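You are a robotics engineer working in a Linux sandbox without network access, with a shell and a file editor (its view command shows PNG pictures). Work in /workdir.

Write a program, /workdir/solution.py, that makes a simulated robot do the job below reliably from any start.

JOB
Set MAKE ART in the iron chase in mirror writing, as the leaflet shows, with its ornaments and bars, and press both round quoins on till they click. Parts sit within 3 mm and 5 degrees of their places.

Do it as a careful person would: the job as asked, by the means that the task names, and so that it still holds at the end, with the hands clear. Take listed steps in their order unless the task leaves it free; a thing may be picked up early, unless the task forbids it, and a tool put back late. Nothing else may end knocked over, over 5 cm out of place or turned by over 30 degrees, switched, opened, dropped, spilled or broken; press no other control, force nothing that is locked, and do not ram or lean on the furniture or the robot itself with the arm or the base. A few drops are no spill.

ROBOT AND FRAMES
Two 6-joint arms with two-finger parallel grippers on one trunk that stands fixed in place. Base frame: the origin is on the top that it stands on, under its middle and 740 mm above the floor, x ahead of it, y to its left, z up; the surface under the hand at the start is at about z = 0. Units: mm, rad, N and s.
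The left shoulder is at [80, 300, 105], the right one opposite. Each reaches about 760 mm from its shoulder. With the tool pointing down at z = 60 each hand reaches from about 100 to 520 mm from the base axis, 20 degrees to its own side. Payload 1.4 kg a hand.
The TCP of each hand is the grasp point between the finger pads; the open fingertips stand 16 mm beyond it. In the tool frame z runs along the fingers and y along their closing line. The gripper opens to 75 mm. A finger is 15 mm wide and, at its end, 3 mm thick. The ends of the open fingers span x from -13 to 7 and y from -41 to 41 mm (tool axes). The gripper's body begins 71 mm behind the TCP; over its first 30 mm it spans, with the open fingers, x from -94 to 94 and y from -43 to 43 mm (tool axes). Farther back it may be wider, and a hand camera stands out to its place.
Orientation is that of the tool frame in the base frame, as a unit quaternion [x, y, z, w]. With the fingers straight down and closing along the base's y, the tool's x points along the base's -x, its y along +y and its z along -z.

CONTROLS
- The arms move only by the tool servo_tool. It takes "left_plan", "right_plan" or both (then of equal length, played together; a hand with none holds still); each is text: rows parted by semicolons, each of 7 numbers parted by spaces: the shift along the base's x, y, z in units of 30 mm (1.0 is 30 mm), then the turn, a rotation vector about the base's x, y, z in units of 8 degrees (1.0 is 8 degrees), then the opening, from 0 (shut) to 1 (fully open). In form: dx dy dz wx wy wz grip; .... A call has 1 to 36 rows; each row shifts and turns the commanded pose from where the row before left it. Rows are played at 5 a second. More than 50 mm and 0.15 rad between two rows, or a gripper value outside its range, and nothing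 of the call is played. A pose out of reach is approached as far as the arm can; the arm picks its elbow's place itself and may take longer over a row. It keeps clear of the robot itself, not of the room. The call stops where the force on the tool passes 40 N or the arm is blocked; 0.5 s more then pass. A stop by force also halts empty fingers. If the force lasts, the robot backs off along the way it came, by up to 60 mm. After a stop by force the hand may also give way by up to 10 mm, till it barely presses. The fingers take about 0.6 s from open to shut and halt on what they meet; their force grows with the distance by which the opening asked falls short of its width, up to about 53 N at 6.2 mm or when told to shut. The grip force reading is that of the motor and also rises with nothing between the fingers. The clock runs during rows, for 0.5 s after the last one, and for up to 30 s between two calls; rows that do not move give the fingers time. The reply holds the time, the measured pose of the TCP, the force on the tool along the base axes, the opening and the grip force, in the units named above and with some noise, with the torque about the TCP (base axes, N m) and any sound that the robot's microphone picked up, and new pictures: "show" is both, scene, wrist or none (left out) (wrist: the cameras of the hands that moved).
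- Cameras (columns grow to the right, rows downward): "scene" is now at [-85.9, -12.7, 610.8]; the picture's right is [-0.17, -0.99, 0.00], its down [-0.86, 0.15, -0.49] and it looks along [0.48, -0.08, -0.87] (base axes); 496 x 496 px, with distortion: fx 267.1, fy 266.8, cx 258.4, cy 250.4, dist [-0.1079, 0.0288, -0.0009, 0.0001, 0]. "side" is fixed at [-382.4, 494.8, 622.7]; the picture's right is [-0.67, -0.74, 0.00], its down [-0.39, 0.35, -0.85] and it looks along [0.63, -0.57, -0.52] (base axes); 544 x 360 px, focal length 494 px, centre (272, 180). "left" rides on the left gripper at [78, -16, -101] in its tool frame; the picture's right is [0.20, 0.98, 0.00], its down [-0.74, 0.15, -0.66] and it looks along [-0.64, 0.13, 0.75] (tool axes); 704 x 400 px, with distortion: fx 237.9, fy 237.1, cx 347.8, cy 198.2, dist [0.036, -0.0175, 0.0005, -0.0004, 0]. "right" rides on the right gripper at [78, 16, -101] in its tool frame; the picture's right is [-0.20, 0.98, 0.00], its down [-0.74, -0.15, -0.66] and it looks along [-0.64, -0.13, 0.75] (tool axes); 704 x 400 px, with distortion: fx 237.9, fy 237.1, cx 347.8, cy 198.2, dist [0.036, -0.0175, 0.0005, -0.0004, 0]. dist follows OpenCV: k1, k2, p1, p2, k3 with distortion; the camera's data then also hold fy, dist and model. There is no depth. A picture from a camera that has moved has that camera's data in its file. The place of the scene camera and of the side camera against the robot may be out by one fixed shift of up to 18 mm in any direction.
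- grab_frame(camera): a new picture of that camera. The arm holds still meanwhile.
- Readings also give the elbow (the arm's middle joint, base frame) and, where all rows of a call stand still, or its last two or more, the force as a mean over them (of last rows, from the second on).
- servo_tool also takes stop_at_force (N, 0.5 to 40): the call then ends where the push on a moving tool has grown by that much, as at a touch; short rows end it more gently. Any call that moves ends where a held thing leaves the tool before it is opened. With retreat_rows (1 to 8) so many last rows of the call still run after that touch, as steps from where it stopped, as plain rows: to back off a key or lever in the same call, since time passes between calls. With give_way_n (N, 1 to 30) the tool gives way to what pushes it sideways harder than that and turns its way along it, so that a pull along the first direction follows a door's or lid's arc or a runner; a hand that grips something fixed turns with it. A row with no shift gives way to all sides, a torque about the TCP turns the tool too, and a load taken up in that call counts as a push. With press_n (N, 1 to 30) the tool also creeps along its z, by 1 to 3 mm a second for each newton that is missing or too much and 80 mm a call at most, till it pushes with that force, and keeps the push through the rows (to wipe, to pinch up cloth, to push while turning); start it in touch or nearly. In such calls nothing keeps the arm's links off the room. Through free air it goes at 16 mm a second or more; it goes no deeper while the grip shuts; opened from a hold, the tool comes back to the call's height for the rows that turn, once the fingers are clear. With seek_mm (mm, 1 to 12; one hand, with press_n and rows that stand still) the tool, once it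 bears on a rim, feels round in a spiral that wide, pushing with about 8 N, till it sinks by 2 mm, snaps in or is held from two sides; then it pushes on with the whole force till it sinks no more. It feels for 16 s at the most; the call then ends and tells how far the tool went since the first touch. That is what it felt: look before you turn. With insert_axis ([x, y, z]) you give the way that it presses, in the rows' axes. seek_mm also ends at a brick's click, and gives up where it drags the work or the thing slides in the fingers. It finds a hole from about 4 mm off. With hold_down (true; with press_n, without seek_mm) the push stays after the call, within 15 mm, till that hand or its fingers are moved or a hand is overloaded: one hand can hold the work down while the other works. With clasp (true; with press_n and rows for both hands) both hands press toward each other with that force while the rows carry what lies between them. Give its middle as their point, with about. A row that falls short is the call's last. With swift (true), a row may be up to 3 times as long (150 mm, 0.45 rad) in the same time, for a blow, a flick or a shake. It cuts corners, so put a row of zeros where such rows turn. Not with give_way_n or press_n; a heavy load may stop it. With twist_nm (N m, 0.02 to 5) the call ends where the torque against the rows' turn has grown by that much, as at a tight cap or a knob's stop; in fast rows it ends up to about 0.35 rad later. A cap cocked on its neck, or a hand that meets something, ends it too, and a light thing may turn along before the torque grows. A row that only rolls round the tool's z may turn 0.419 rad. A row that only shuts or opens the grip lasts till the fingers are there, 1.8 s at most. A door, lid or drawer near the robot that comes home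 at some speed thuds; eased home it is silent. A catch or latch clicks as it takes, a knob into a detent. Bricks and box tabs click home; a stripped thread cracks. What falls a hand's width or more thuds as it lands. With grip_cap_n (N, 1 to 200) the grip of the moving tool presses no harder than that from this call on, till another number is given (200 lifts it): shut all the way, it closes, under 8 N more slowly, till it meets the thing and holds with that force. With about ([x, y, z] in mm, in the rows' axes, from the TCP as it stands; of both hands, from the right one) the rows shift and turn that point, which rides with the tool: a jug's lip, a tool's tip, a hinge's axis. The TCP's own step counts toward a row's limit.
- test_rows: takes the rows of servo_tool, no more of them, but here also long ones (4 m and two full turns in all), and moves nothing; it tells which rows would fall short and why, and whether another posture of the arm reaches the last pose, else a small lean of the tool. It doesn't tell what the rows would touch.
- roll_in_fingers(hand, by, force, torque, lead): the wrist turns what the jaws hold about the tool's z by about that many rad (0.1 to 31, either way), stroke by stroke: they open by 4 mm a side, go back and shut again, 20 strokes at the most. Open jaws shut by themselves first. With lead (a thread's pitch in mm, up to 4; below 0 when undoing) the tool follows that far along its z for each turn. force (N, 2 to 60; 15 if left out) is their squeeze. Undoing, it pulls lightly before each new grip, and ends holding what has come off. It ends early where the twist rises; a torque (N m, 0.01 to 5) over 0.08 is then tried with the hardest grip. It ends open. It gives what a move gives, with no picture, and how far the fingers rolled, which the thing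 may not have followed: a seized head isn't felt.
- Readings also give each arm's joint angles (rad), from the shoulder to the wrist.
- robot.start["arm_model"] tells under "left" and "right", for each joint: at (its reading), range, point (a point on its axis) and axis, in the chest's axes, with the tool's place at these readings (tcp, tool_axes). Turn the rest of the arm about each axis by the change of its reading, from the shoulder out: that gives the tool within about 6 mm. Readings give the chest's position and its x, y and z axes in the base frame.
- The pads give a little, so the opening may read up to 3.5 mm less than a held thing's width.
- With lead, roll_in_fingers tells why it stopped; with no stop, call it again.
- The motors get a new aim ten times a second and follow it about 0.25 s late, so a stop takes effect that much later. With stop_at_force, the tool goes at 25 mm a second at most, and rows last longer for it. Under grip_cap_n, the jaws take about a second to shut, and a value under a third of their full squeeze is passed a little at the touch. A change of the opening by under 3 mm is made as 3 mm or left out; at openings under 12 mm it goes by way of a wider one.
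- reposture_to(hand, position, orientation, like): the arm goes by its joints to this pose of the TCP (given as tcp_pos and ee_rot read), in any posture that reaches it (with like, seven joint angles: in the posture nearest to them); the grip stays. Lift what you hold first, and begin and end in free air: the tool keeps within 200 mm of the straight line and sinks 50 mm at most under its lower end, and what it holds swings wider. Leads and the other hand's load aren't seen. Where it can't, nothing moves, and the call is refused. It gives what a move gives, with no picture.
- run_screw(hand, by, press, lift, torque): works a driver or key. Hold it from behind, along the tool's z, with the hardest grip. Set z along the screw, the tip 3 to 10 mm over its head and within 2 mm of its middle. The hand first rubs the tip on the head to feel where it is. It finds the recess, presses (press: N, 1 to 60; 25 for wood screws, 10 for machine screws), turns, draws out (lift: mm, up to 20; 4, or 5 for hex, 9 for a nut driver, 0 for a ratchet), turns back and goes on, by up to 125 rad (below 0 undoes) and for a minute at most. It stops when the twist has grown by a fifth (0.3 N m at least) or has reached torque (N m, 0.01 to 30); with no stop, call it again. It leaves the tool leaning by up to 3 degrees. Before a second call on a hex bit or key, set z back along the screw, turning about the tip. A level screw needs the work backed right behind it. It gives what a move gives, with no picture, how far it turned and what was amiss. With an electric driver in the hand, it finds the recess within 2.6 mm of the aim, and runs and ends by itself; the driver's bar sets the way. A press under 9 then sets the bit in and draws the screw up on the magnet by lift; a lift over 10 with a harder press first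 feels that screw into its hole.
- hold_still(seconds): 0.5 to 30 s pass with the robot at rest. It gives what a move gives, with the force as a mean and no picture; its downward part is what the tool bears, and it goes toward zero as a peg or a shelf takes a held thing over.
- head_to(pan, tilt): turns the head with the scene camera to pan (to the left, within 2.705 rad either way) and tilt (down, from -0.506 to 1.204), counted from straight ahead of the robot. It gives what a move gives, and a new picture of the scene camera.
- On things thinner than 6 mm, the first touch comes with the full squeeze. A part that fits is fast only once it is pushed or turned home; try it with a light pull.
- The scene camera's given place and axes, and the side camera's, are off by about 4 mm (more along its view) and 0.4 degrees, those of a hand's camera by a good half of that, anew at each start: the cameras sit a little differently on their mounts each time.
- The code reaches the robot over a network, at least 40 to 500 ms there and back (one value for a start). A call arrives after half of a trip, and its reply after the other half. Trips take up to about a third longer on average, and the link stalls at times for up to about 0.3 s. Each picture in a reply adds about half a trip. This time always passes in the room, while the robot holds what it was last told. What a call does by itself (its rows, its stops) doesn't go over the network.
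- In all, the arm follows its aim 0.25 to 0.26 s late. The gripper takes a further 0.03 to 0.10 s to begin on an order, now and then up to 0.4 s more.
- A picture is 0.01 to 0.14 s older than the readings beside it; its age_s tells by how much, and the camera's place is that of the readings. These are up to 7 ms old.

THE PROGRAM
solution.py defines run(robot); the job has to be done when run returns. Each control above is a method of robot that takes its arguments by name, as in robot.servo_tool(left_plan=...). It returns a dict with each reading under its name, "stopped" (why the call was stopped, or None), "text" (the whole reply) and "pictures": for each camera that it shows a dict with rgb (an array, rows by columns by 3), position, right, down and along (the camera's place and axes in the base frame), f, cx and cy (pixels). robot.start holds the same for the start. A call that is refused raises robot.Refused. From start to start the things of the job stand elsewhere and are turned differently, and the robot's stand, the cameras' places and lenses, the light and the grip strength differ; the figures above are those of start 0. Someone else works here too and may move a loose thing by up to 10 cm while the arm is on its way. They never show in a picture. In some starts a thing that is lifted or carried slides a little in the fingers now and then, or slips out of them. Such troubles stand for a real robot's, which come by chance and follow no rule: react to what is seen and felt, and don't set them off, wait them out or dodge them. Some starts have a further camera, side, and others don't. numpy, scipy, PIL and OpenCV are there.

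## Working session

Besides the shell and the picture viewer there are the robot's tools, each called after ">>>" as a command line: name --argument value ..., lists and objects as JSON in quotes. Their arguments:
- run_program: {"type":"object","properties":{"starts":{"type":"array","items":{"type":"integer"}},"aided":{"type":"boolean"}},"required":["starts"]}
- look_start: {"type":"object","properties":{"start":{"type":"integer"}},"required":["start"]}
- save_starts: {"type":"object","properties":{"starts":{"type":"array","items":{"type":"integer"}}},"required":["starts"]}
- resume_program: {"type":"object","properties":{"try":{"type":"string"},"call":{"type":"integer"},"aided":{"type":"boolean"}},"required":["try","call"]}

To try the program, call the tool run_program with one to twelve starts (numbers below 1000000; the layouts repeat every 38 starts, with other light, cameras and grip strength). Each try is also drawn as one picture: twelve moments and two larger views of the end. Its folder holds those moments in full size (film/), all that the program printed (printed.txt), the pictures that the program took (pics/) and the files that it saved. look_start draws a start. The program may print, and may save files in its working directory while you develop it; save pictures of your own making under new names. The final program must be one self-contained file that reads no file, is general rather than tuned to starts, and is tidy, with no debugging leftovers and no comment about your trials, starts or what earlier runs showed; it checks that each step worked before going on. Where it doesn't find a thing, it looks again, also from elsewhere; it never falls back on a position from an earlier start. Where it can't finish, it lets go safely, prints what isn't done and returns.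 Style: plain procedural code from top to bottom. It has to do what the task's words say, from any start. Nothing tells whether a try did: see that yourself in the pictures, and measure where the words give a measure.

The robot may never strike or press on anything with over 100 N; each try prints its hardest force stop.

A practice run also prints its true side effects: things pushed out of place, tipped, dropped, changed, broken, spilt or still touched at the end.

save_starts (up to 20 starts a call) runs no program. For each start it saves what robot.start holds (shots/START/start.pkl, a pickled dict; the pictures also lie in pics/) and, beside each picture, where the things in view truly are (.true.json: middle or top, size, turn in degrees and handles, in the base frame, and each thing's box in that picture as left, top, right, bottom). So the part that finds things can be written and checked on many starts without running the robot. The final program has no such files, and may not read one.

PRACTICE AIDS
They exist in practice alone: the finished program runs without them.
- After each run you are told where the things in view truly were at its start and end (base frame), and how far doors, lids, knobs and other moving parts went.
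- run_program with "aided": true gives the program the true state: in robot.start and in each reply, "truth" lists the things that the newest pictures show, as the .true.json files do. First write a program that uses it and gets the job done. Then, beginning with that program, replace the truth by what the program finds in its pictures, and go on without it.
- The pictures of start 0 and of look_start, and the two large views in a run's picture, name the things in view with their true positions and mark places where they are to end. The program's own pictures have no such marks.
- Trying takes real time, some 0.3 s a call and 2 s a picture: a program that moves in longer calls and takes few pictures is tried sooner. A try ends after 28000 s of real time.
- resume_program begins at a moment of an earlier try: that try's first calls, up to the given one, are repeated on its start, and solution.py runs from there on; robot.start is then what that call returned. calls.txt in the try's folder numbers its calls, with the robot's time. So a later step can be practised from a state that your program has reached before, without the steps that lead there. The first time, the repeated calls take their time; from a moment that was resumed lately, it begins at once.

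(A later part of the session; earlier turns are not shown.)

```bash
cd /workdir/runs/004_start2; ls . pics | head -80; head -c 6000 printed.txt; head -8 calls.txt
```

```text
.:
calls.txt
film
film.png
log.pkl
pics
printed.txt
solution.py

pics:
000_left.json
000_left.png
000_right.json
000_right.png
000_scene.json
000_scene.png
000_side.json
000_side.png
001_right.json
001_right.png
008_right.json
008_right.png
010_right.json
010_right.png
011_right.json
011_right.png
012_right.json
012_right.png
014_right.json
014_right.png
015_right.json
015_right.png
017_right.json
017_right.png
018_right.json
018_right.png
020_right.json
020_right.png
022_right.json
022_right.png
025_right.json
025_right.png
026_right.json
026_right.png
029_right.json
029_right.png
033_left.json
033_left.png
035_left.json
035_left.png
037_left.json
037_left.png
040_left.json
040_left.png
041_left.json
041_left.png
044_left.json
044_left.png
/workdir/runs/004_start2 ['.link', 'solution.py', 'printed.txt', 'pics'] 2
right t 1.3 cmd [ 399 -295  119] err [ 1.5  0.3 -2.4] [ 0.11  0.92 -0.34] None [4.1, 0.0, 2.0] [0.012, 0.457, 0.0, 1.299, 1.403, 1.567, 0.017]
t: 1.3
left_tcp_pos: [396.9, 295.3, 113.5]
left_ee_rot: [-0.002, 1.0, -0.003, -0.008]
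left_wrist_force: [-0.3, 1.1, 0.3]
left_mean force: [0.17, -0.16, -0.36]
left_ft_torque: [0.0, 0.02, 0.03]
left_opening: 75.0
left_grip_force: 0.1
left_joint angles: [0.009, 0.442, 0.0, 1.333, 1.384, 1.564, 0.012]
left_elbow: [193.1, 299.0, 343.9]
right_tcp_pos: [400.5, -294.7, 116.6]
right_ee_rot: [0.003, 1.0, 0.001, -0.008]
right_wrist_force: [4.1, 0.0, 2.0]
right_mean force: [4.78, -0.54, 1.53]
right_ft_torque: [-0.02, 0.02, 0.0]
right_opening: 75.0
right_grip_force: 0.1
right_joint angles: [0.012, 0.457, 0.0, 1.299, 1.403, 1.567, 0.017]
right_elbow: [195.9, -297.9, 341.9]
right joints allow a turn about the tool's z of: [2.094, -2.094]
chest position: [0.1, -0.0, 105.0]
chest axes: [[1.0, 0.0, 0.0], [0.0, 1.0, 0.0], [0.0, 0.0, 1.0]]
head pan, tilt: [-0.019, 1.038]
dict_keys(['stopped', 'text', 't', 'left_tcp_pos', 'left_ee_rot', 'left_wrist_force', 'left_mean force', 'left_ft_torque', 'left_opening', 'left_grip_force', 'left_joint angles', 'left_elbow', 'right_tcp_pos', 'right_ee_rot', 'right_wrist_force', 'right_mean force', 'right_ft_torque', 'right_opening', 'right_grip_force', 'right_joint angles', 'right_elbow', "right joints allow a turn about the tool's z of", 'chest position', 'chest axes', 'head pan, tilt', 'truth', 'pictures'])
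{'stopped': None, 'text': 'right hand would fall short: row 1, 2 (row 1: joint 4 at its end (1 is at the shoulder); short by 188.0 mm and 0.0 rad; no clear posture reaches the last pose from here)', 'right hand would fall short': 'row 1, 2 (row 1: joint 4 at its end (1 is at the shoulder); short by 188.0 mm and 0.0 rad; no clear posture reaches the last pose from here)', 'truth': [{'name': 'iron chase', 'centre': [349.0, -40.0, 8.0], 'size': [205.0, 168.0, 15.0], 'yaw': -90.0, 'tilt': 0, 'foot_top_z': [0.0, 15.0]}, {'name': 'letter m block', 'centre': [392.0, 131.0, 12.0], 'size': [40.0, 42.0, 23.0], 'yaw': 113.0, 'tilt': 0, 'foot_top_z': [0.0, 23.0]}, {'name': 'letter a block', 'centre': [171.0, 225.0, 12.0], 'size': [34.0, 42.0, 23.0], 'yaw': -74.0, 'tilt': 0, 'foot_top_z': [0.0, 23.0]}, {'name': 'letter k block', 'centre': [465.0, 167.0, 12.0], 'size': [33.0, 42.0, 23.0], 'yaw': 22.0, 'tilt': 0, 'foot_top_z': [0.0, 23.0]}, {'name': 'letter e block', 'centre': [301.0, 362.0, 12.0], 'size': [28.0, 42.0, 23.0], 'yaw': 144.0, 'tilt': 0, 'foot_top_z': [0.0, 23.0]}, {'name': 'diamond ornament block', 'centre': [503.0, 69.0, 12.0], 'size': [20.0, 42.0, 23.0], 'yaw': -51.0, 'tilt': 0, 'foot_top_z': [0.0, 23.0]}, {'name': 'letter a block', 'centre': [394.0, 298.0, 12.0], 'size': [34.0, 42.0, 23.0], 'yaw': 57.0, 'tilt': 0, 'foot_top_z': [0.0, 23.0]}, {'name': 'letter r block', 'centre': [194.0, 291.0, 12.0], 'size': [32.0, 42.0, 23.0], 'yaw': -172.0, 'tilt': 0, 'foot_top_z': [0.0, 23.0]}, {'name': 'letter t block', 'centre': [250.0, 159.0, 12.0], 'size': [30.0, 42.0, 23.0], 'yaw': -135.0, 'tilt': 0, 'foot_top_z': [0.0, 23.0]}, {'name': 'tree ornament block', 'centre': [202.0, 73.0, 12.0], 'size': [20.0, 42.0, 23.0], 'yaw': 163.0, 'tilt': 0, 'foot_top_z': [0.0, 23.0]}, {'name':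 'long spacing bar', 'centre': [357.0, -242.0, 7.0], 'size': [136.0, 14.0, 14.0], 'yaw': 37.0, 'tilt': 0, 'foot_top_z': [0.0, 14.0]}, {'name': 'long spacing bar', 'centre': [148.0, -4.0, 7.0], 'size': [136.0, 14.0, 14.0], 'yaw': -27.0, 'tilt': 0, 'foot_top_z': [0.0, 14.0]}, {'name': 'side bar', 'centre': [435.0, -359.0, 7.0], 'size': [110.0, 14.0, 14.0], 'yaw': 86.0, 'tilt': 0, 'foot_top_z': [0.0, 14.0]}, {'name': 'round quoin', 'centre': [489.0, -108.0, 10.0], 'size': [26.0, 26.0, 19.0], 'yaw': 102.0, 'tilt': 0, 'foot_top_z': [0.0, 19.0]}, {'name': 'round quoin', 'centre': [327.0, -420.0, 10.0], 'size': [26.0, 26.0, 19.0], 'yaw': -53.0, 'tilt': 0, 'foot_top_z': [0.0, 19.0]}, {'name': 'ink tin', 'centre': [699.0, 320.0, 28.0], 'size': [80.0, 80.0, 55.0], 'yaw': 0.0, 'tilt': 0, 'foot_top_z': [0.0, 55.0]}], 'pictures': {}}
right t 3.4 cmd [ 399 -295  119] err [ 1.4  0.3 -2.4] [ 0.11  0.92 -0.34] None [3.3, 0.0, 1.1] [0.012, 0.457, 0.0, 1.299, 1.403, 1.567, 0.017]
right t 5.0 cmd [ 399 -295  119] err [ 1.3  0.4 -2.4] [ 0.11  0.92 -0.34] None [3.1, -1.2, 0.6] [0.012, 0.457, 0.0, 1.299, 1.403, 1.567, 0.017]
right t 6.6 cmd [ 399 -295  119] err [ 1.3  0.4 -2.4] [ 0.11  0.92 -0.34] None [4.6, 0.3, 0.7] [0.012, 0.456, 0.0, 1.299, 1.403, 1.567, 0.017]
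right t 8.1 cmd [ 399 -295  119] err [ 1.2  0.4 -2.4] [ 0.11  0.92 -0.34] None [3.7, -0.5, -0.3] [0.012, 0.456, 0.0, 1.299, 1.403, 1.567, 0.017]
right t 10.8 cmd [330 -40 100] err [-1.8  0.5  2.8] [0.69 0.23 0.46] None [-2.6, -2.3, -1.6] [0.691, 0.529, 0.0, 1.241, 1.365, 1.56, 0.684]
right t 12.5 cmd [330 -40  60] err [0.1 1.9 7.3] [ 0.8  -0.46  0.23] None [0.7, 0.8, 1.2] [0.693, 0.534, 0.0, 1.375, 1.216, 1.566, 0.689]
right t 14.2 cmd [300 -40  60] err [ 0.7  1.3 -3.6] [-0.34  0.8   0.23] None [2.8, 3.0, 0.9] [0.74, 0.478, 0.0, 1.504, 1.173, 1.566, 0.737]
right t 16.7 cmd [380 -40  60] err [-2.2  1.6  2.4] [ 0.25 -0.05 -0.45] None [-6.1, -4.7, -2.2] [0.67, 0.759, 0.0, 1.026, 1.351, 1.567, 0.155]
right t 20.0 cmd [330  20  50] err [ 0.8 -1.7 -4.6] [-0.4   0.4  -0.89] None [2.2, 3.6, 0.5] [0.929, 0.766, 0.0, 1.084, 1.302, 1.569, -0.627]
right t 22.5 cmd [330 -90  50] err [-0.4 -0.3 -0.6] [-0.6   0.58  0.67] None [3.3, 2.8, 0.7] [0.707, 0.468, 0.0, 1.55, 1.138, 1.573, -0.351]
right t 25.8 cmd [330 -40 120] err [-1.7  0.4  2.6] [ 0.23 -0.23  0.69] None [-3.7, -2.8, -2.3] [0.696, 0.538, 0.0, 1.148, 1.449, 1.571, 0.684]
right t 28.7 cmd [ 520 -200  130] err [-3.4 -2.4  3.2] [-0.12 -0.07 -0.5 ] None [-0.2, 0.4, 0.1] [0.227, 0.548, 0.0, 1.105, 1.063, 1.67, 0.213]
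right t 30.6 cmd [ 535 -200   70] err [ 1.8 -1.4  9.1] [-0.04 -0.88 -0.36] None [-2.2, -1.0, 01 1.3 s servo_tool
2 1.9 s test_rows
3 3.4 s servo_tool
4 5.0 s servo_tool
5 6.6 s servo_tool
6 8.1 s servo_tool
7 10.8 s servo_tool
8 12.5 s servo_tool
```

```bash
cd /workdir/runs/004_start2; python3 -c "
import cv2,numpy as np,glob
f=sorted(glob.glob('pics/0*right.png'))[2:14]
ims=[cv2.imread(x) for x in f]
for i,im in enumerate(ims): cv2.putText(im,f[i][5:],(5,390),0,.7,(0,0,255),2)
cv2.imwrite('/workdir/v/m0.png',np.vstack([np.hstack(ims[i*2:i*2+2]) for i in range(3)]))
cv2.imwrite('/workdir/v/m1.png',np.vstack([np.hstack(ims[i*2:i*2+2]) for i in range(3,6)]))
"; grep -n "cmd" printed.txt | sed -n 12,20p | cut -c1-200
```

```text
38:right t 25.8 cmd [330 -40 120] err [-1.7  0.4  2.6] [ 0.23 -0.23  0.69] None [-3.7, -2.8, -2.3] [0.696, 0.538, 0.0, 1.148, 1.449, 1.571, 0.684]
39:right t 28.7 cmd [ 520 -200  130] err [-3.4 -2.4  3.2] [-0.12 -0.07 -0.5 ] None [-0.2, 0.4, 0.1] [0.227, 0.548, 0.0, 1.105, 1.063, 1.67, 0.213]
40:right t 30.6 cmd [ 535 -200   70] err [ 1.8 -1.4  9.1] [-0.04 -0.88 -0.36] None [-2.2, -1.0, 0.6] [0.218, 0.609, 0.0, 1.229, 0.862, 1.669, 0.204]
41:right t 32.5 cmd [ 520 -200  130] err [ -1.   -3.2 -11.7] [-0.45  1.21 -0.1 ] None [-1.4, -1.2, -2.5] [0.223, 0.574, 0.0, 1.119, 1.044, 1.669, 0.204]
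42:right t 33.8 cmd [ 570 -200  210] err [-25.3   0.2 -34.6] [-0.04 -0.18 -0.36] None [-4.8, 1.0, -2.6] [0.218, 0.878, 0.0, 0.354, 1.48, 1.669, 0.202]
43:right t 35.9 cmd [ 520 -200  130] err [-26.3   0.2 -41.6] [-0.21  0.87  0.42] None [5.2, 1.0, 1.9] [0.243, 0.461, 0.0, 1.414, 0.86, 1.67, 0.215]
44:right t 37.8 cmd [ 520 -100  130] err [-25.9   0.6 -34.5] [ 0.46 -0.29  0.57] None [-4.0, -2.7, -2.5] [0.459, 0.595, 0.0, 1.178, 0.962, 1.751, 0.412]
45:right t 39.8 cmd [ 535 -100   70] err [-25.3   3.  -28.1] [ 0.67 -0.65  0.15] None [0.0, 0.0, 1.5] [0.449, 0.667, 0.0, 1.278, 0.784, 1.751, 0.412]
46:right t 41.6 cmd [ 520 -100  130] err [-27.   -2.3 -46. ] [-0.32  1.21  0.4 ] None [0.3, 0.1, -2.0] [0.454, 0.616, 0.0, 1.187, 0.962, 1.751, 0.414]
```

View /workdir/v/m0.png

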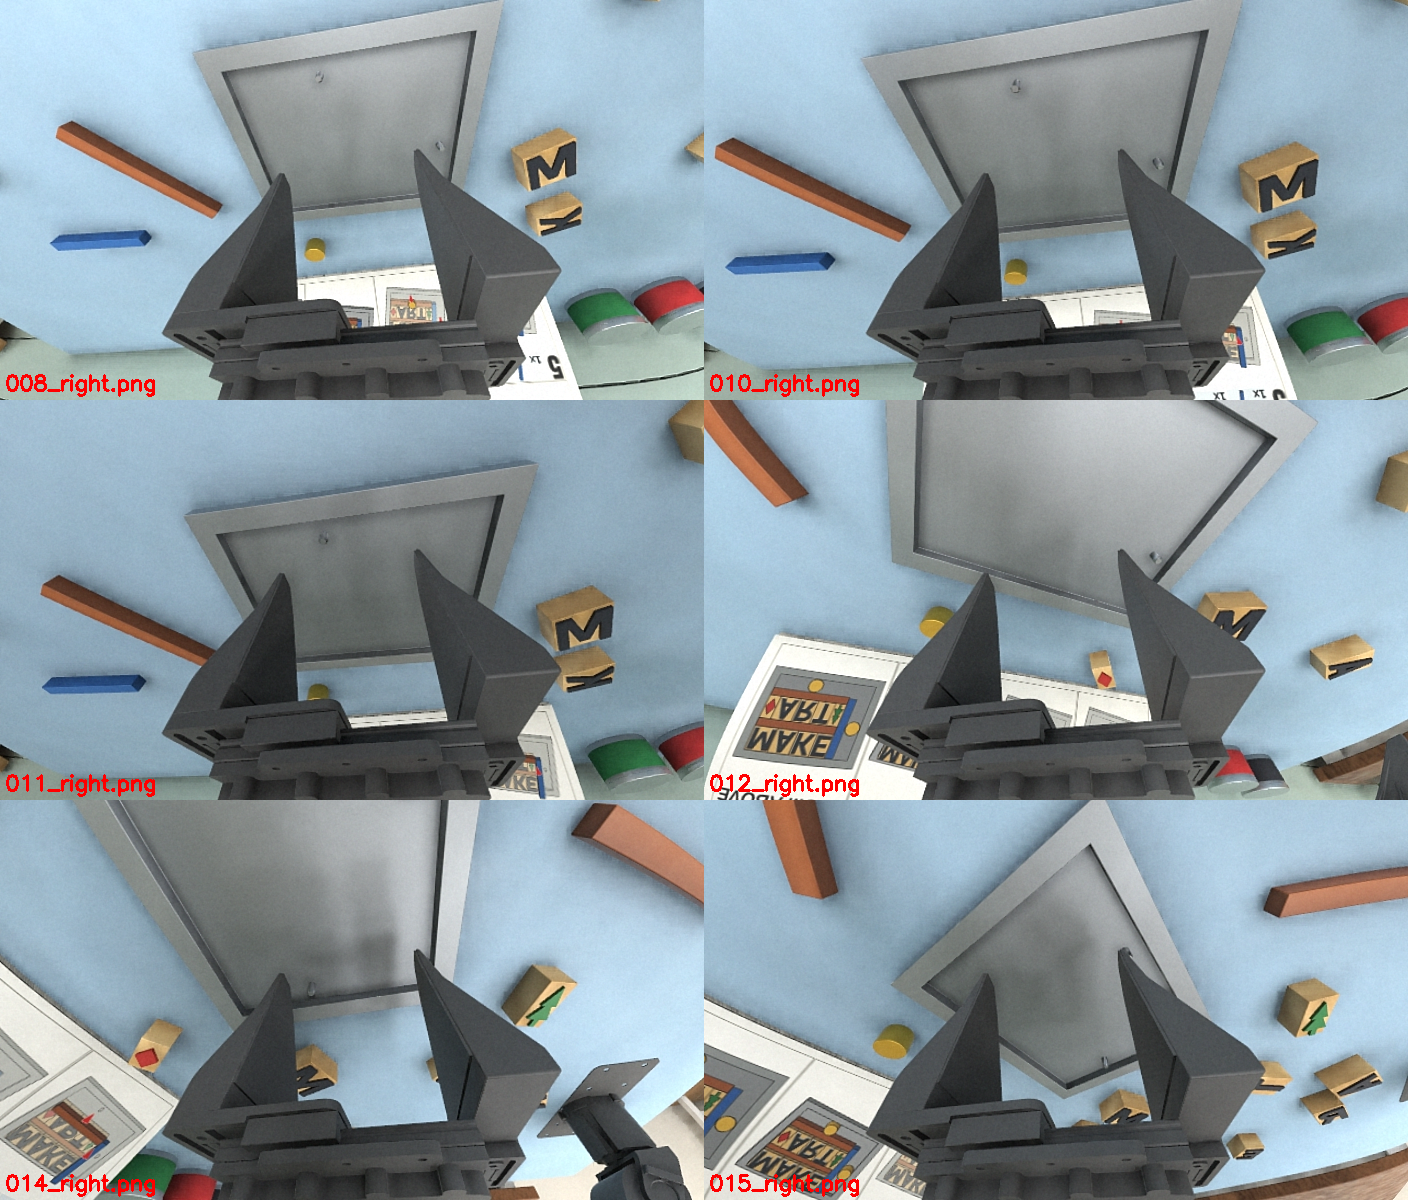

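View /workdir/v/m1.png

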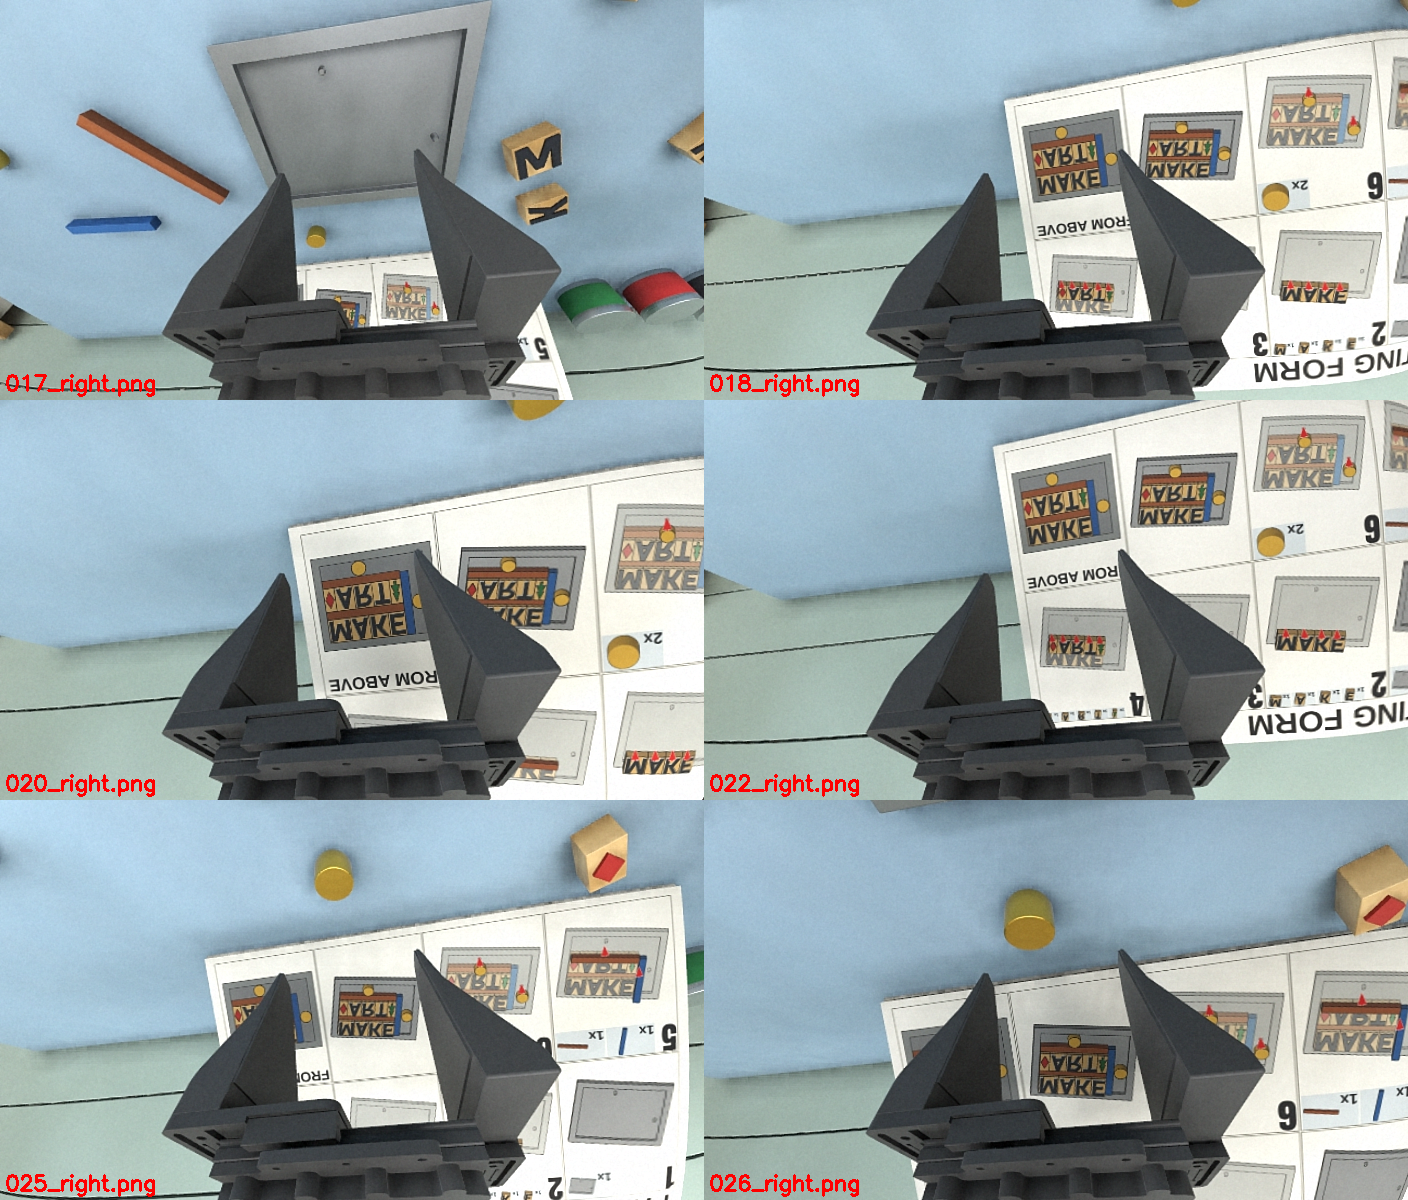

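```bash
cd /workdir/runs/004_start2; python3 -c "
import cv2,numpy as np,glob
a=cv2.imread('pics/012_right.png')[250:390,10:200]
b=cv2.imread('pics/020_right.png')[125:265,295:485]
c=cv2.imread('pics/022_right.png')[35:175,290:480]
d=cv2.imread('pics/026_right.png')[190:330,290:480]
f=lambda x: cv2.resize(x[::-1,::-1],None,fx=4.5,fy=4.5,interpolation=cv2.INTER_CUBIC)
cv2.imwrite('/workdir/v/m0.png',np.vstack([np.hstack([f(a),f(b)]),np.hstack([f(c),f(d)])]))
"
```

```text
(no output)
```

View /workdir/v/m0.png

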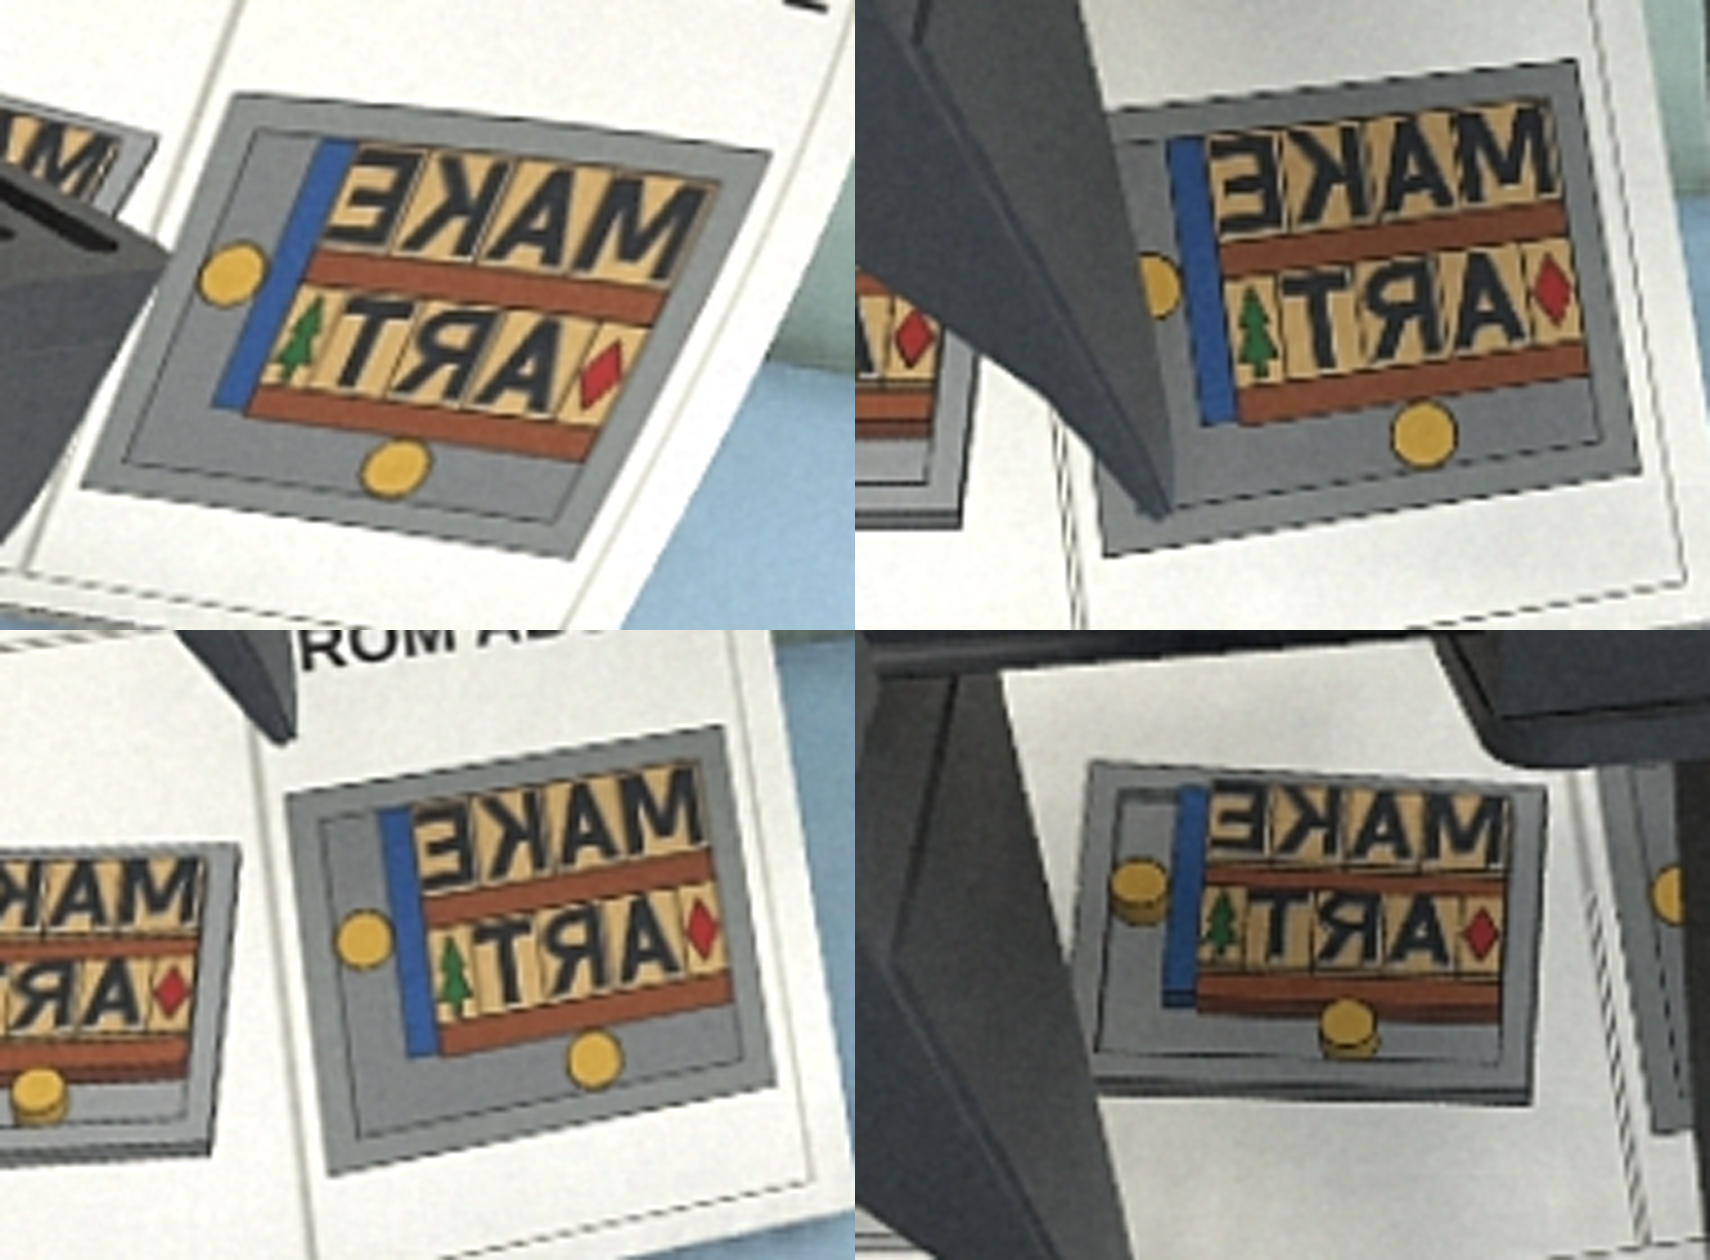

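```bash
cd /workdir; cat > rect.py <<'E'
import cv2,numpy as np,json
d='runs/004_start2/pics/'
def und(name,pts):
    j=json.load(open(d+name+'.json'))
    K=np.array([[j['f'],0,j['cx']],[0,j['fy'],j['cy']],[0,0,1]])
    return K,np.array(j['dist'])
def back(p,x0,y0): # from zoomed flipped to px
    return [x0+189-((p[0]+.5)/4.5-.5), y0+139-((p[1]+.5)/4.5-.5)]
V={'012_right':[back(p,10,250) for p in [(235,92),(772,153),(573,560),(82,487)]],
   '022_right':[back((p[0],p[1]-630),290,35) for p in [(286,795),(722,725),(777,1086),(331,1176)]],
   '018_right':[(420,185),(331,202),(318,124),(413,109)]}
S=6
out=[]
dst=np.array([[-102.5,-84],[102.5,-84],[102.5,84],[-102.5,84]])
X,Y=np.meshgrid((np.arange(220*S)+.5)/S-110,(np.arange(180*S)+.5)/S-90)
for n,c in V.items():
    K,D=und(n,c)
    u=cv2.undistortPoints(np.array(c,float).reshape(-1,1,2),K,D).reshape(-1,2)
    H=cv2.getPerspectiveTransform(dst.astype('f'),u.astype('f'))
    P=np.stack([X,Y,np.ones_like(X)],-1)@H.T
    x=P[...,0]/P[...,2];y=P[...,1]/P[...,2];r=x*x+y*y;k=1+D[0]*r+D[1]*r*r
    im=cv2.remap(cv2.imread(d+n+'.png'),((x*k+2*D[2]*x*y+D[3]*(r+2*x*x))*K[0,0]+K[0,2]).astype('f'),((y*k+2*D[3]*x*y+D[2]*(r+2*y*y))*K[1,1]+K[1,2]).astype('f'),cv2.INTER_CUBIC)
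    out.append(im)
im=((out[0].astype(float)+out[1])/2).astype(np.uint8)
for v in range(-100,101,10):
    cv2.line(im,(int((v+110)*S),0),(int((v+110)*S),20),(0,0,255)); cv2.putText(im,str(v),(int((v+110)*S)-10,32),0,.4,(0,0,255))
for v in range(-80,81,10):
    cv2.line(im,(0,int((v+90)*S)),(20,int((v+90)*S)),(0,0,255)); cv2.putText(im,str(-v),(20,int((v+90)*S)),0,.4,(0,0,255))
cv2.imwrite('v/a.png',im)
E
python3 rect.py
```

```text
(no output)
```

View /workdir/v/a.png

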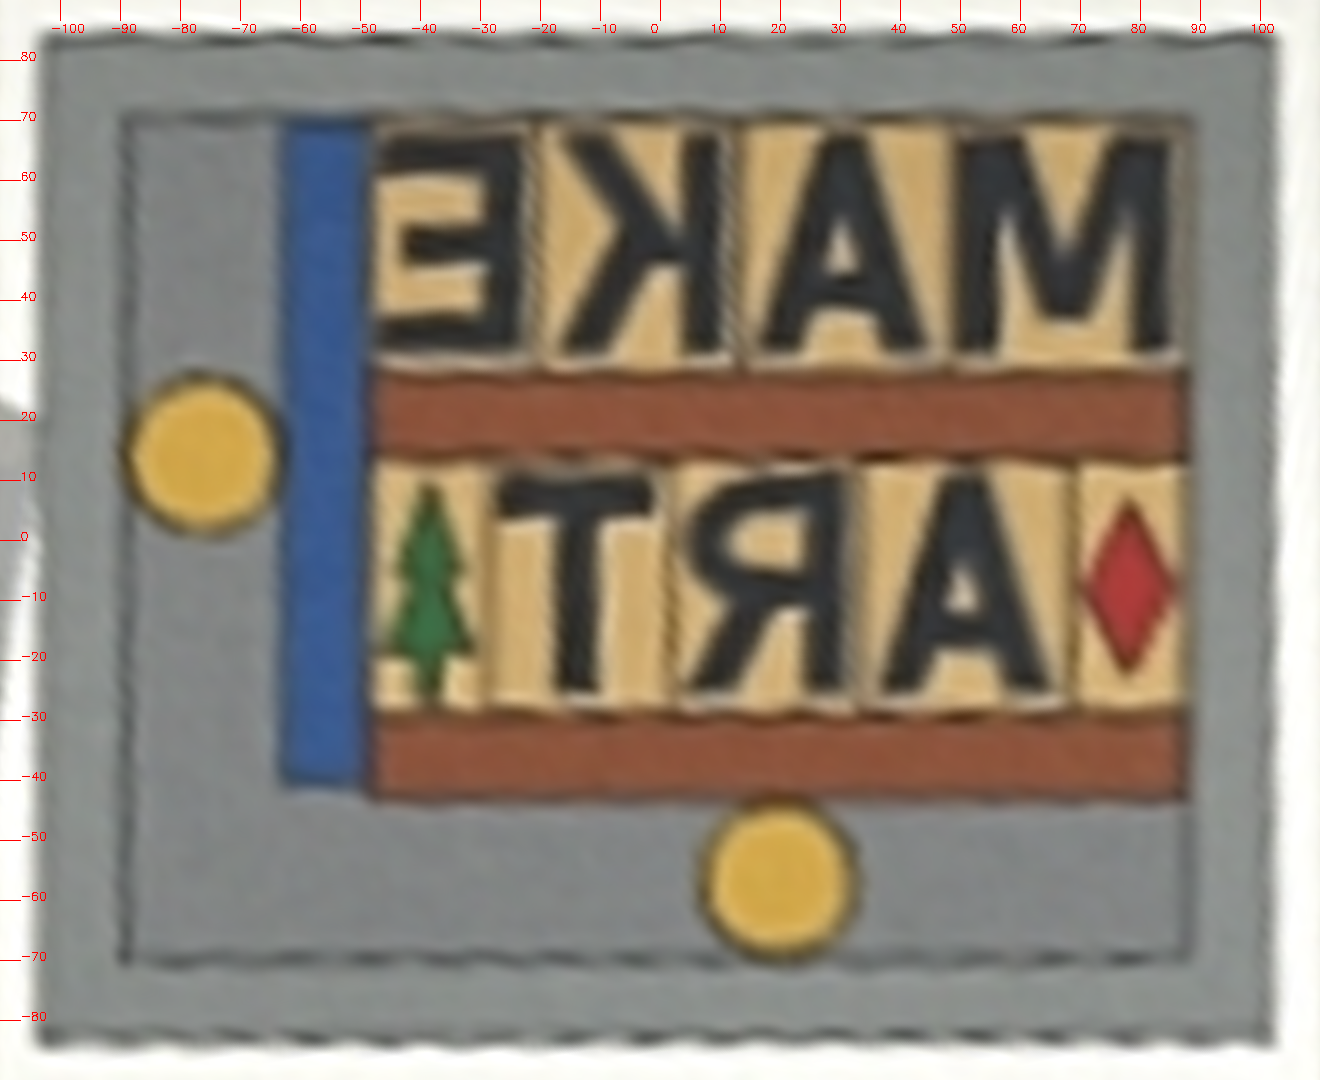

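```bash
cd /workdir; mkdir -p dev; cat > dev/kin.py <<'E'
import numpy as np
from scipy.spatial.transform import Rotation as Rot
def rotv(v): return Rot.from_rotvec(v).as_matrix()
def logr(R): return Rot.from_matrix(R).as_rotvec()
def pose(R,p):
    T=np.eye(4);T[:3,:3]=R;T[:3,3]=p;return T
def inv(T): return pose(T[:3,:3].T,-T[:3,:3].T@T[:3,3])
J=[0,1,3,4,5,6]
def model(start,h):
    m=start['arm_model'][h]
    c=np.array([0,0,105.])
    ax=np.array(m['axis'],float)[J]; ax/=np.linalg.norm(ax,axis=1)[:,None]
    R=Rot.from_matrix(np.array(m['tool_axes']).T).as_matrix()
    return dict(at=np.array(m['at'])[J],rng=np.array(m['range'])[J],pt=np.array(m['point'])[J]+c,ax=ax,T=pose(R,np.array(m['tcp'])+c))
def fk(m,q,full=False):
    G=np.eye(4);P=[];A=[]
    for i in range(6):
        P.append(G[:3,:3]@m['pt'][i]+G[:3,3]);A.append(G[:3,:3]@m['ax'][i])
        R=rotv(m['ax'][i]*(q[i]-m['at'][i]))
        G=G@pose(R,m['pt'][i]-R@m['pt'][i])
    T=G@m['T']
    return (T,np.array(P),np.array(A)) if full else T
def ik(m,T,q):
    q=np.array(q,float)
    for k in range(50):
        F,P,A=fk(m,q,True)
        e=np.r_[T[:3,3]-F[:3,3],200*logr(T[:3,:3]@F[:3,:3].T)]
        if np.abs(e).max()<1e-3:break
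        Jc=np.vstack([np.cross(A,F[:3,3]-P).T,200*A.T])
        d=np.linalg.solve(Jc.T@Jc+1e-1*np.eye(6),Jc.T@e)
        q+=d*min(1,.3/np.abs(d).max())
    return q
E
cat > dev/a1.py <<'E'
import sys;sys.path.insert(0,'dev')
from kin import *
import pickle
np.set_printoptions(suppress=True,linewidth=200,precision=4)
L=pickle.load(open('runs/004_start2/log.pkl','rb'))
st=L[0][1]
for s in (0,1,15,20):
  st2=pickle.load(open(f'shots/{s}/start.pkl','rb'))
  for h in ('left','right'):
    m=model(st2,h); T,P,A=fk(m,np.array([0,0,np.pi/2,np.pi/2,np.pi/2,0]),True)
    print(s,h,P.round(1).tolist(),A.round(3).tolist(),T[:3].round(3).tolist())
for h,p,Q,r in L[1:17]:
    m=model(st,h)
    qr=np.array(r[h+'_joint angles'])[J]
    Tr=pose(Rot.from_quat(r[h+'_ee_rot']).as_matrix(),r[h+'_tcp_pos'])
    qi=ik(m,Tr,qr); qc=ik(m,pose(Rot.from_quat(Q).as_matrix(),p),qr)
    print((qi-qr).round(3),(qc-qi).round(3),r[h+'_mean force'],r[h+'_ft_torque'])
E
python3 dev/a1.py
```

```text
0 left [[60.0, 300.0, 64.1], [80.0, 300.0, 105.0], [80.0, 300.0, 369.0], [325.0, 300.0, 429.0], [364.5, 300.1, 355.0], [325.0, 300.0, 319.7]] [[0.0, 0.0, -1.0], [0.0, 1.0, 0.0], [0.0, 1.0, -0.0], [0.0, 1.0, -0.0], [1.0, -0.0, 0.0], [-0.0, -0.0, 1.0]] [[-1.0, -0.0, 0.0, 281.02], [-0.0, 1.0, 0.0, 299.968], [-0.0, 0.0, -1.0, 188.718]]
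0 right [[60.0, -300.0, 64.1], [80.0, -300.0, 105.0], [79.9, -300.0, 369.0], [325.0, -300.0, 429.0], [364.5, -299.9, 355.0], [325.0, -300.0, 319.7]] [[0.0, 0.0, 1.0], [-0.0, 1.0, 0.0], [-0.0, 1.0, -0.0], [-0.0, 1.0, -0.0], [-1.0, -0.0, 0.0], [-0.0, 0.0, -1.0]] [[-1.0, -0.0, -0.0, 280.983], [-0.0, 1.0, 0.0, -299.984], [0.0, 0.0, -1.0, 188.721]]
1 left [[60.0, 300.0, 64.1], [80.0, 300.0, 105.0], [80.0, 299.9, 369.0], [325.0, 300.0, 429.0], [364.5, 300.0, 355.0], [325.0, 300.0, 319.7]] [[0.0, 0.0, -1.0], [-0.0, 1.0, 0.0], [-0.0, 1.0, -0.0], [-0.0, 1.0, -0.0], [1.0, 0.0, 0.0], [-0.0, -0.0, 1.0]] [[-1.0, 0.0, 0.0, 280.955], [0.0, 1.0, 0.0, 299.989], [-0.0, 0.0, -1.0, 188.788]]
1 right [[60.0, -300.0, 64.1], [80.0, -300.0, 105.0], [80.0, -299.9, 369.1], [325.0, -300.0, 429.0], [364.5, -300.0, 355.1], [325.0, -300.0, 319.7]] [[0.0, 0.0, 1.0], [-0.0, 1.0, 0.0], [-0.0, 1.0, 0.0], [-0.0, 1.0, 0.0], [-1.0, -0.0, -0.0], [0.0, 0.0, -1.0]] [[-1.0, 0.0, 0.0, 281.005], [0.0, 1.0, 0.0, -299.969], [-0.0, 0.0, -1.0, 188.723]]
15 left [[60.0, 300.0, 64.1], [80.0, 300.0, 105.0], [80.0, 300.0, 369.1], [325.0, 300.0, 429.1], [364.5, 300.0, 355.1], [324.9, 300.0, 319.7]] [[0.0, 0.0, -1.0], [-0.0, 1.0, 0.0], [-0.0, 1.0, 0.0], [-0.0, 1.0, 0.0], [1.0, 0.0, 0.0], [-0.0, 0.0, 1.0]] [[-1.0, -0.0, 0.0, 280.959], [-0.0, 1.0, -0.0, 299.988], [-0.0, -0.0, -1.0, 188.727]]
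15 right [[60.0, -300.0, 64.1], [80.0, -300.0, 105.0], [80.0, -299.9, 369.0], [324.9, -300.0, 429.1], [364.5, -300.0, 355.0], [324.9, -300.0, 319.8]] [[0.0, 0.0, 1.0], [0.0, 1.0, 0.0], [0.0, 1.0, 0.0], [0.0, 1.0, 0.0], [-1.0, 0.0, -0.0], [0.0, 0.0, -1.0]] [[-1.0, 0.0, 0.0, 280.953], [0.0, 1.0, 0.0, -300.018], [-0.0, 0.0, -1.0, 188.71]]
20 left [[60.0, 300.0, 64.1], [80.0, 300.0, 105.0], [80.0, 300.0, 369.0], [325.0, 300.0, 429.0], [364.5, 300.1, 355.0], [325.0, 300.0, 319.7]] [[0.0, 0.0, -1.0], [0.0, 1.0, 0.0], [0.0, 1.0, -0.0], [0.0, 1.0, -0.0], [1.0, -0.0, -0.0], [0.0, 0.0, 1.0]] [[-1.0, 0.0, -0.0, 281.014], [0.0, 1.0, -0.0, 299.964], [0.0, -0.0, -1.0, 188.744]]
20 right [[60.0, -300.0, 64.1], [80.0, -299.9, 105.0], [80.0, -300.0, 369.0], [325.0, -299.9, 429.1], [364.5, -300.0, 355.0], [325.0, -300.0, 319.7]] [[0.0, 0.0, 1.0], [-0.0, 1.0, 0.0], [-0.0, 1.0, -0.0], [-0.0, 1.0, -0.0], [-1.0, -0.0, -0.0], [-0.0, 0.0, -1.0]] [[-1.0, -0.0, -0.0, 281.023], [-0.0, 1.0, 0.0, -299.95], [0.0, 0.0, -1.0, 188.692]]
[ 0.     0.    -0.002  0.     0.002  0.001] [ 0.001 -0.022  0.02  -0.014  0.002 -0.005] [4.78, -0.54, 1.53] [-0.02, 0.02, 0.0]
[ 0.    -0.    -0.001 -0.     0.002  0.001] [ 0.001 -0.022  0.019 -0.013  0.002 -0.005] [3.84, -0.25, 1.16] [0.01, 0.01, 0.0]
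[ 0.    -0.001 -0.001 -0.     0.002  0.001] [ 0.001 -0.021  0.019 -0.013  0.002 -0.005] [3.66, -0.17, 0.98] [0.03, -0.01, -0.03]
[ 0.     0.    -0.001 -0.     0.002  0.001] [ 0.001 -0.021  0.019 -0.013  0.002 -0.005] [3.65, -0.17, 1.29] [0.01, 0.05, 0.01]
[ 0.     0.     0.    -0.001  0.002  0.001] [ 0.001 -0.021  0.018 -0.013  0.002 -0.005] [3.72, -0.12, 0.95] [0.03, 0.01, -0.02]
[ 0.     0.002 -0.002  0.002 -0.001 -0.001] [ 0.     0.008 -0.002 -0.001  0.012  0.008] [-4.57, -3.08, -2.4] [0.06, -0.02, 0.07]
[-0.     0.    -0.002  0.003 -0.001  0.   ] [-0.001  0.013  0.011 -0.008  0.006  0.003] [1.12, 0.61, 1.49] [0.01, 0.05, 0.04]
[ 0.001  0.001  0.001 -0.001 -0.    -0.   ] [ 0.001 -0.022  0.016 -0.008  0.005  0.005] [4.61, 3.93, 0.37] [0.0, 0.06, 0.06]
[ 0.001  0.002 -0.002  0.002  0.001  0.   ] [-0.004  0.008 -0.004 -0.001  0.003 -0.012] [-6.41, -4.68, -2.09] [0.06, -0.04, -0.07]
[-0.002  0.    -0.    -0.001  0.    -0.001] [ 0.005 -0.01  -0.002  0.002  0.001 -0.01 ] [2.88, 3.1, 0.63] [0.01, 0.03, -0.08]
[-0.001  0.    -0.001  0.001 -0.001 -0.002] [-0.002 -0.012  0.012 -0.015 -0.001  0.01 ] [3.74, 3.48, 0.78] [-0.02, 0.02, 0.02]
[-0.     0.    -0.     0.001 -0.001 -0.   ] [-0.004  0.008 -0.002 -0.001  0.001  0.008] [-3.96, -3.49, -2.22] [0.03, -0.02, 0.01]
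[-0.    -0.     0.001 -0.002  0.002 -0.   ] [ 0.002  0.017 -0.014 -0.003 -0.005 -0.005] [-3.13, -0.64, -1.07] [0.0, 0.04, -0.07]
[ 0.001 -0.    -0.     0.     0.    -0.001] [ 0.002  0.01   0.016 -0.011 -0.005 -0.002] [1.39, 1.09, 1.63] [0.0, 0.03, -0.05]
[ 0.     0.001 -0.001  0.    -0.001 -0.001] [ 0.005 -0.011 -0.025  0.014 -0.001  0.004] [-0.28, -0.09, -2.4] [0.0, -0.07, 0.01]Traceback (most recent call last):
  File "/workdir/dev/a1.py", line 17, in <module>
    print((qi-qr).round(3),(qc-qi).round(3),r[h+'_mean force'],r[h+'_ft_torque'])
                                            ~^^^^^^^^^^^^^^^^^
KeyError: 'right_mean force'
```

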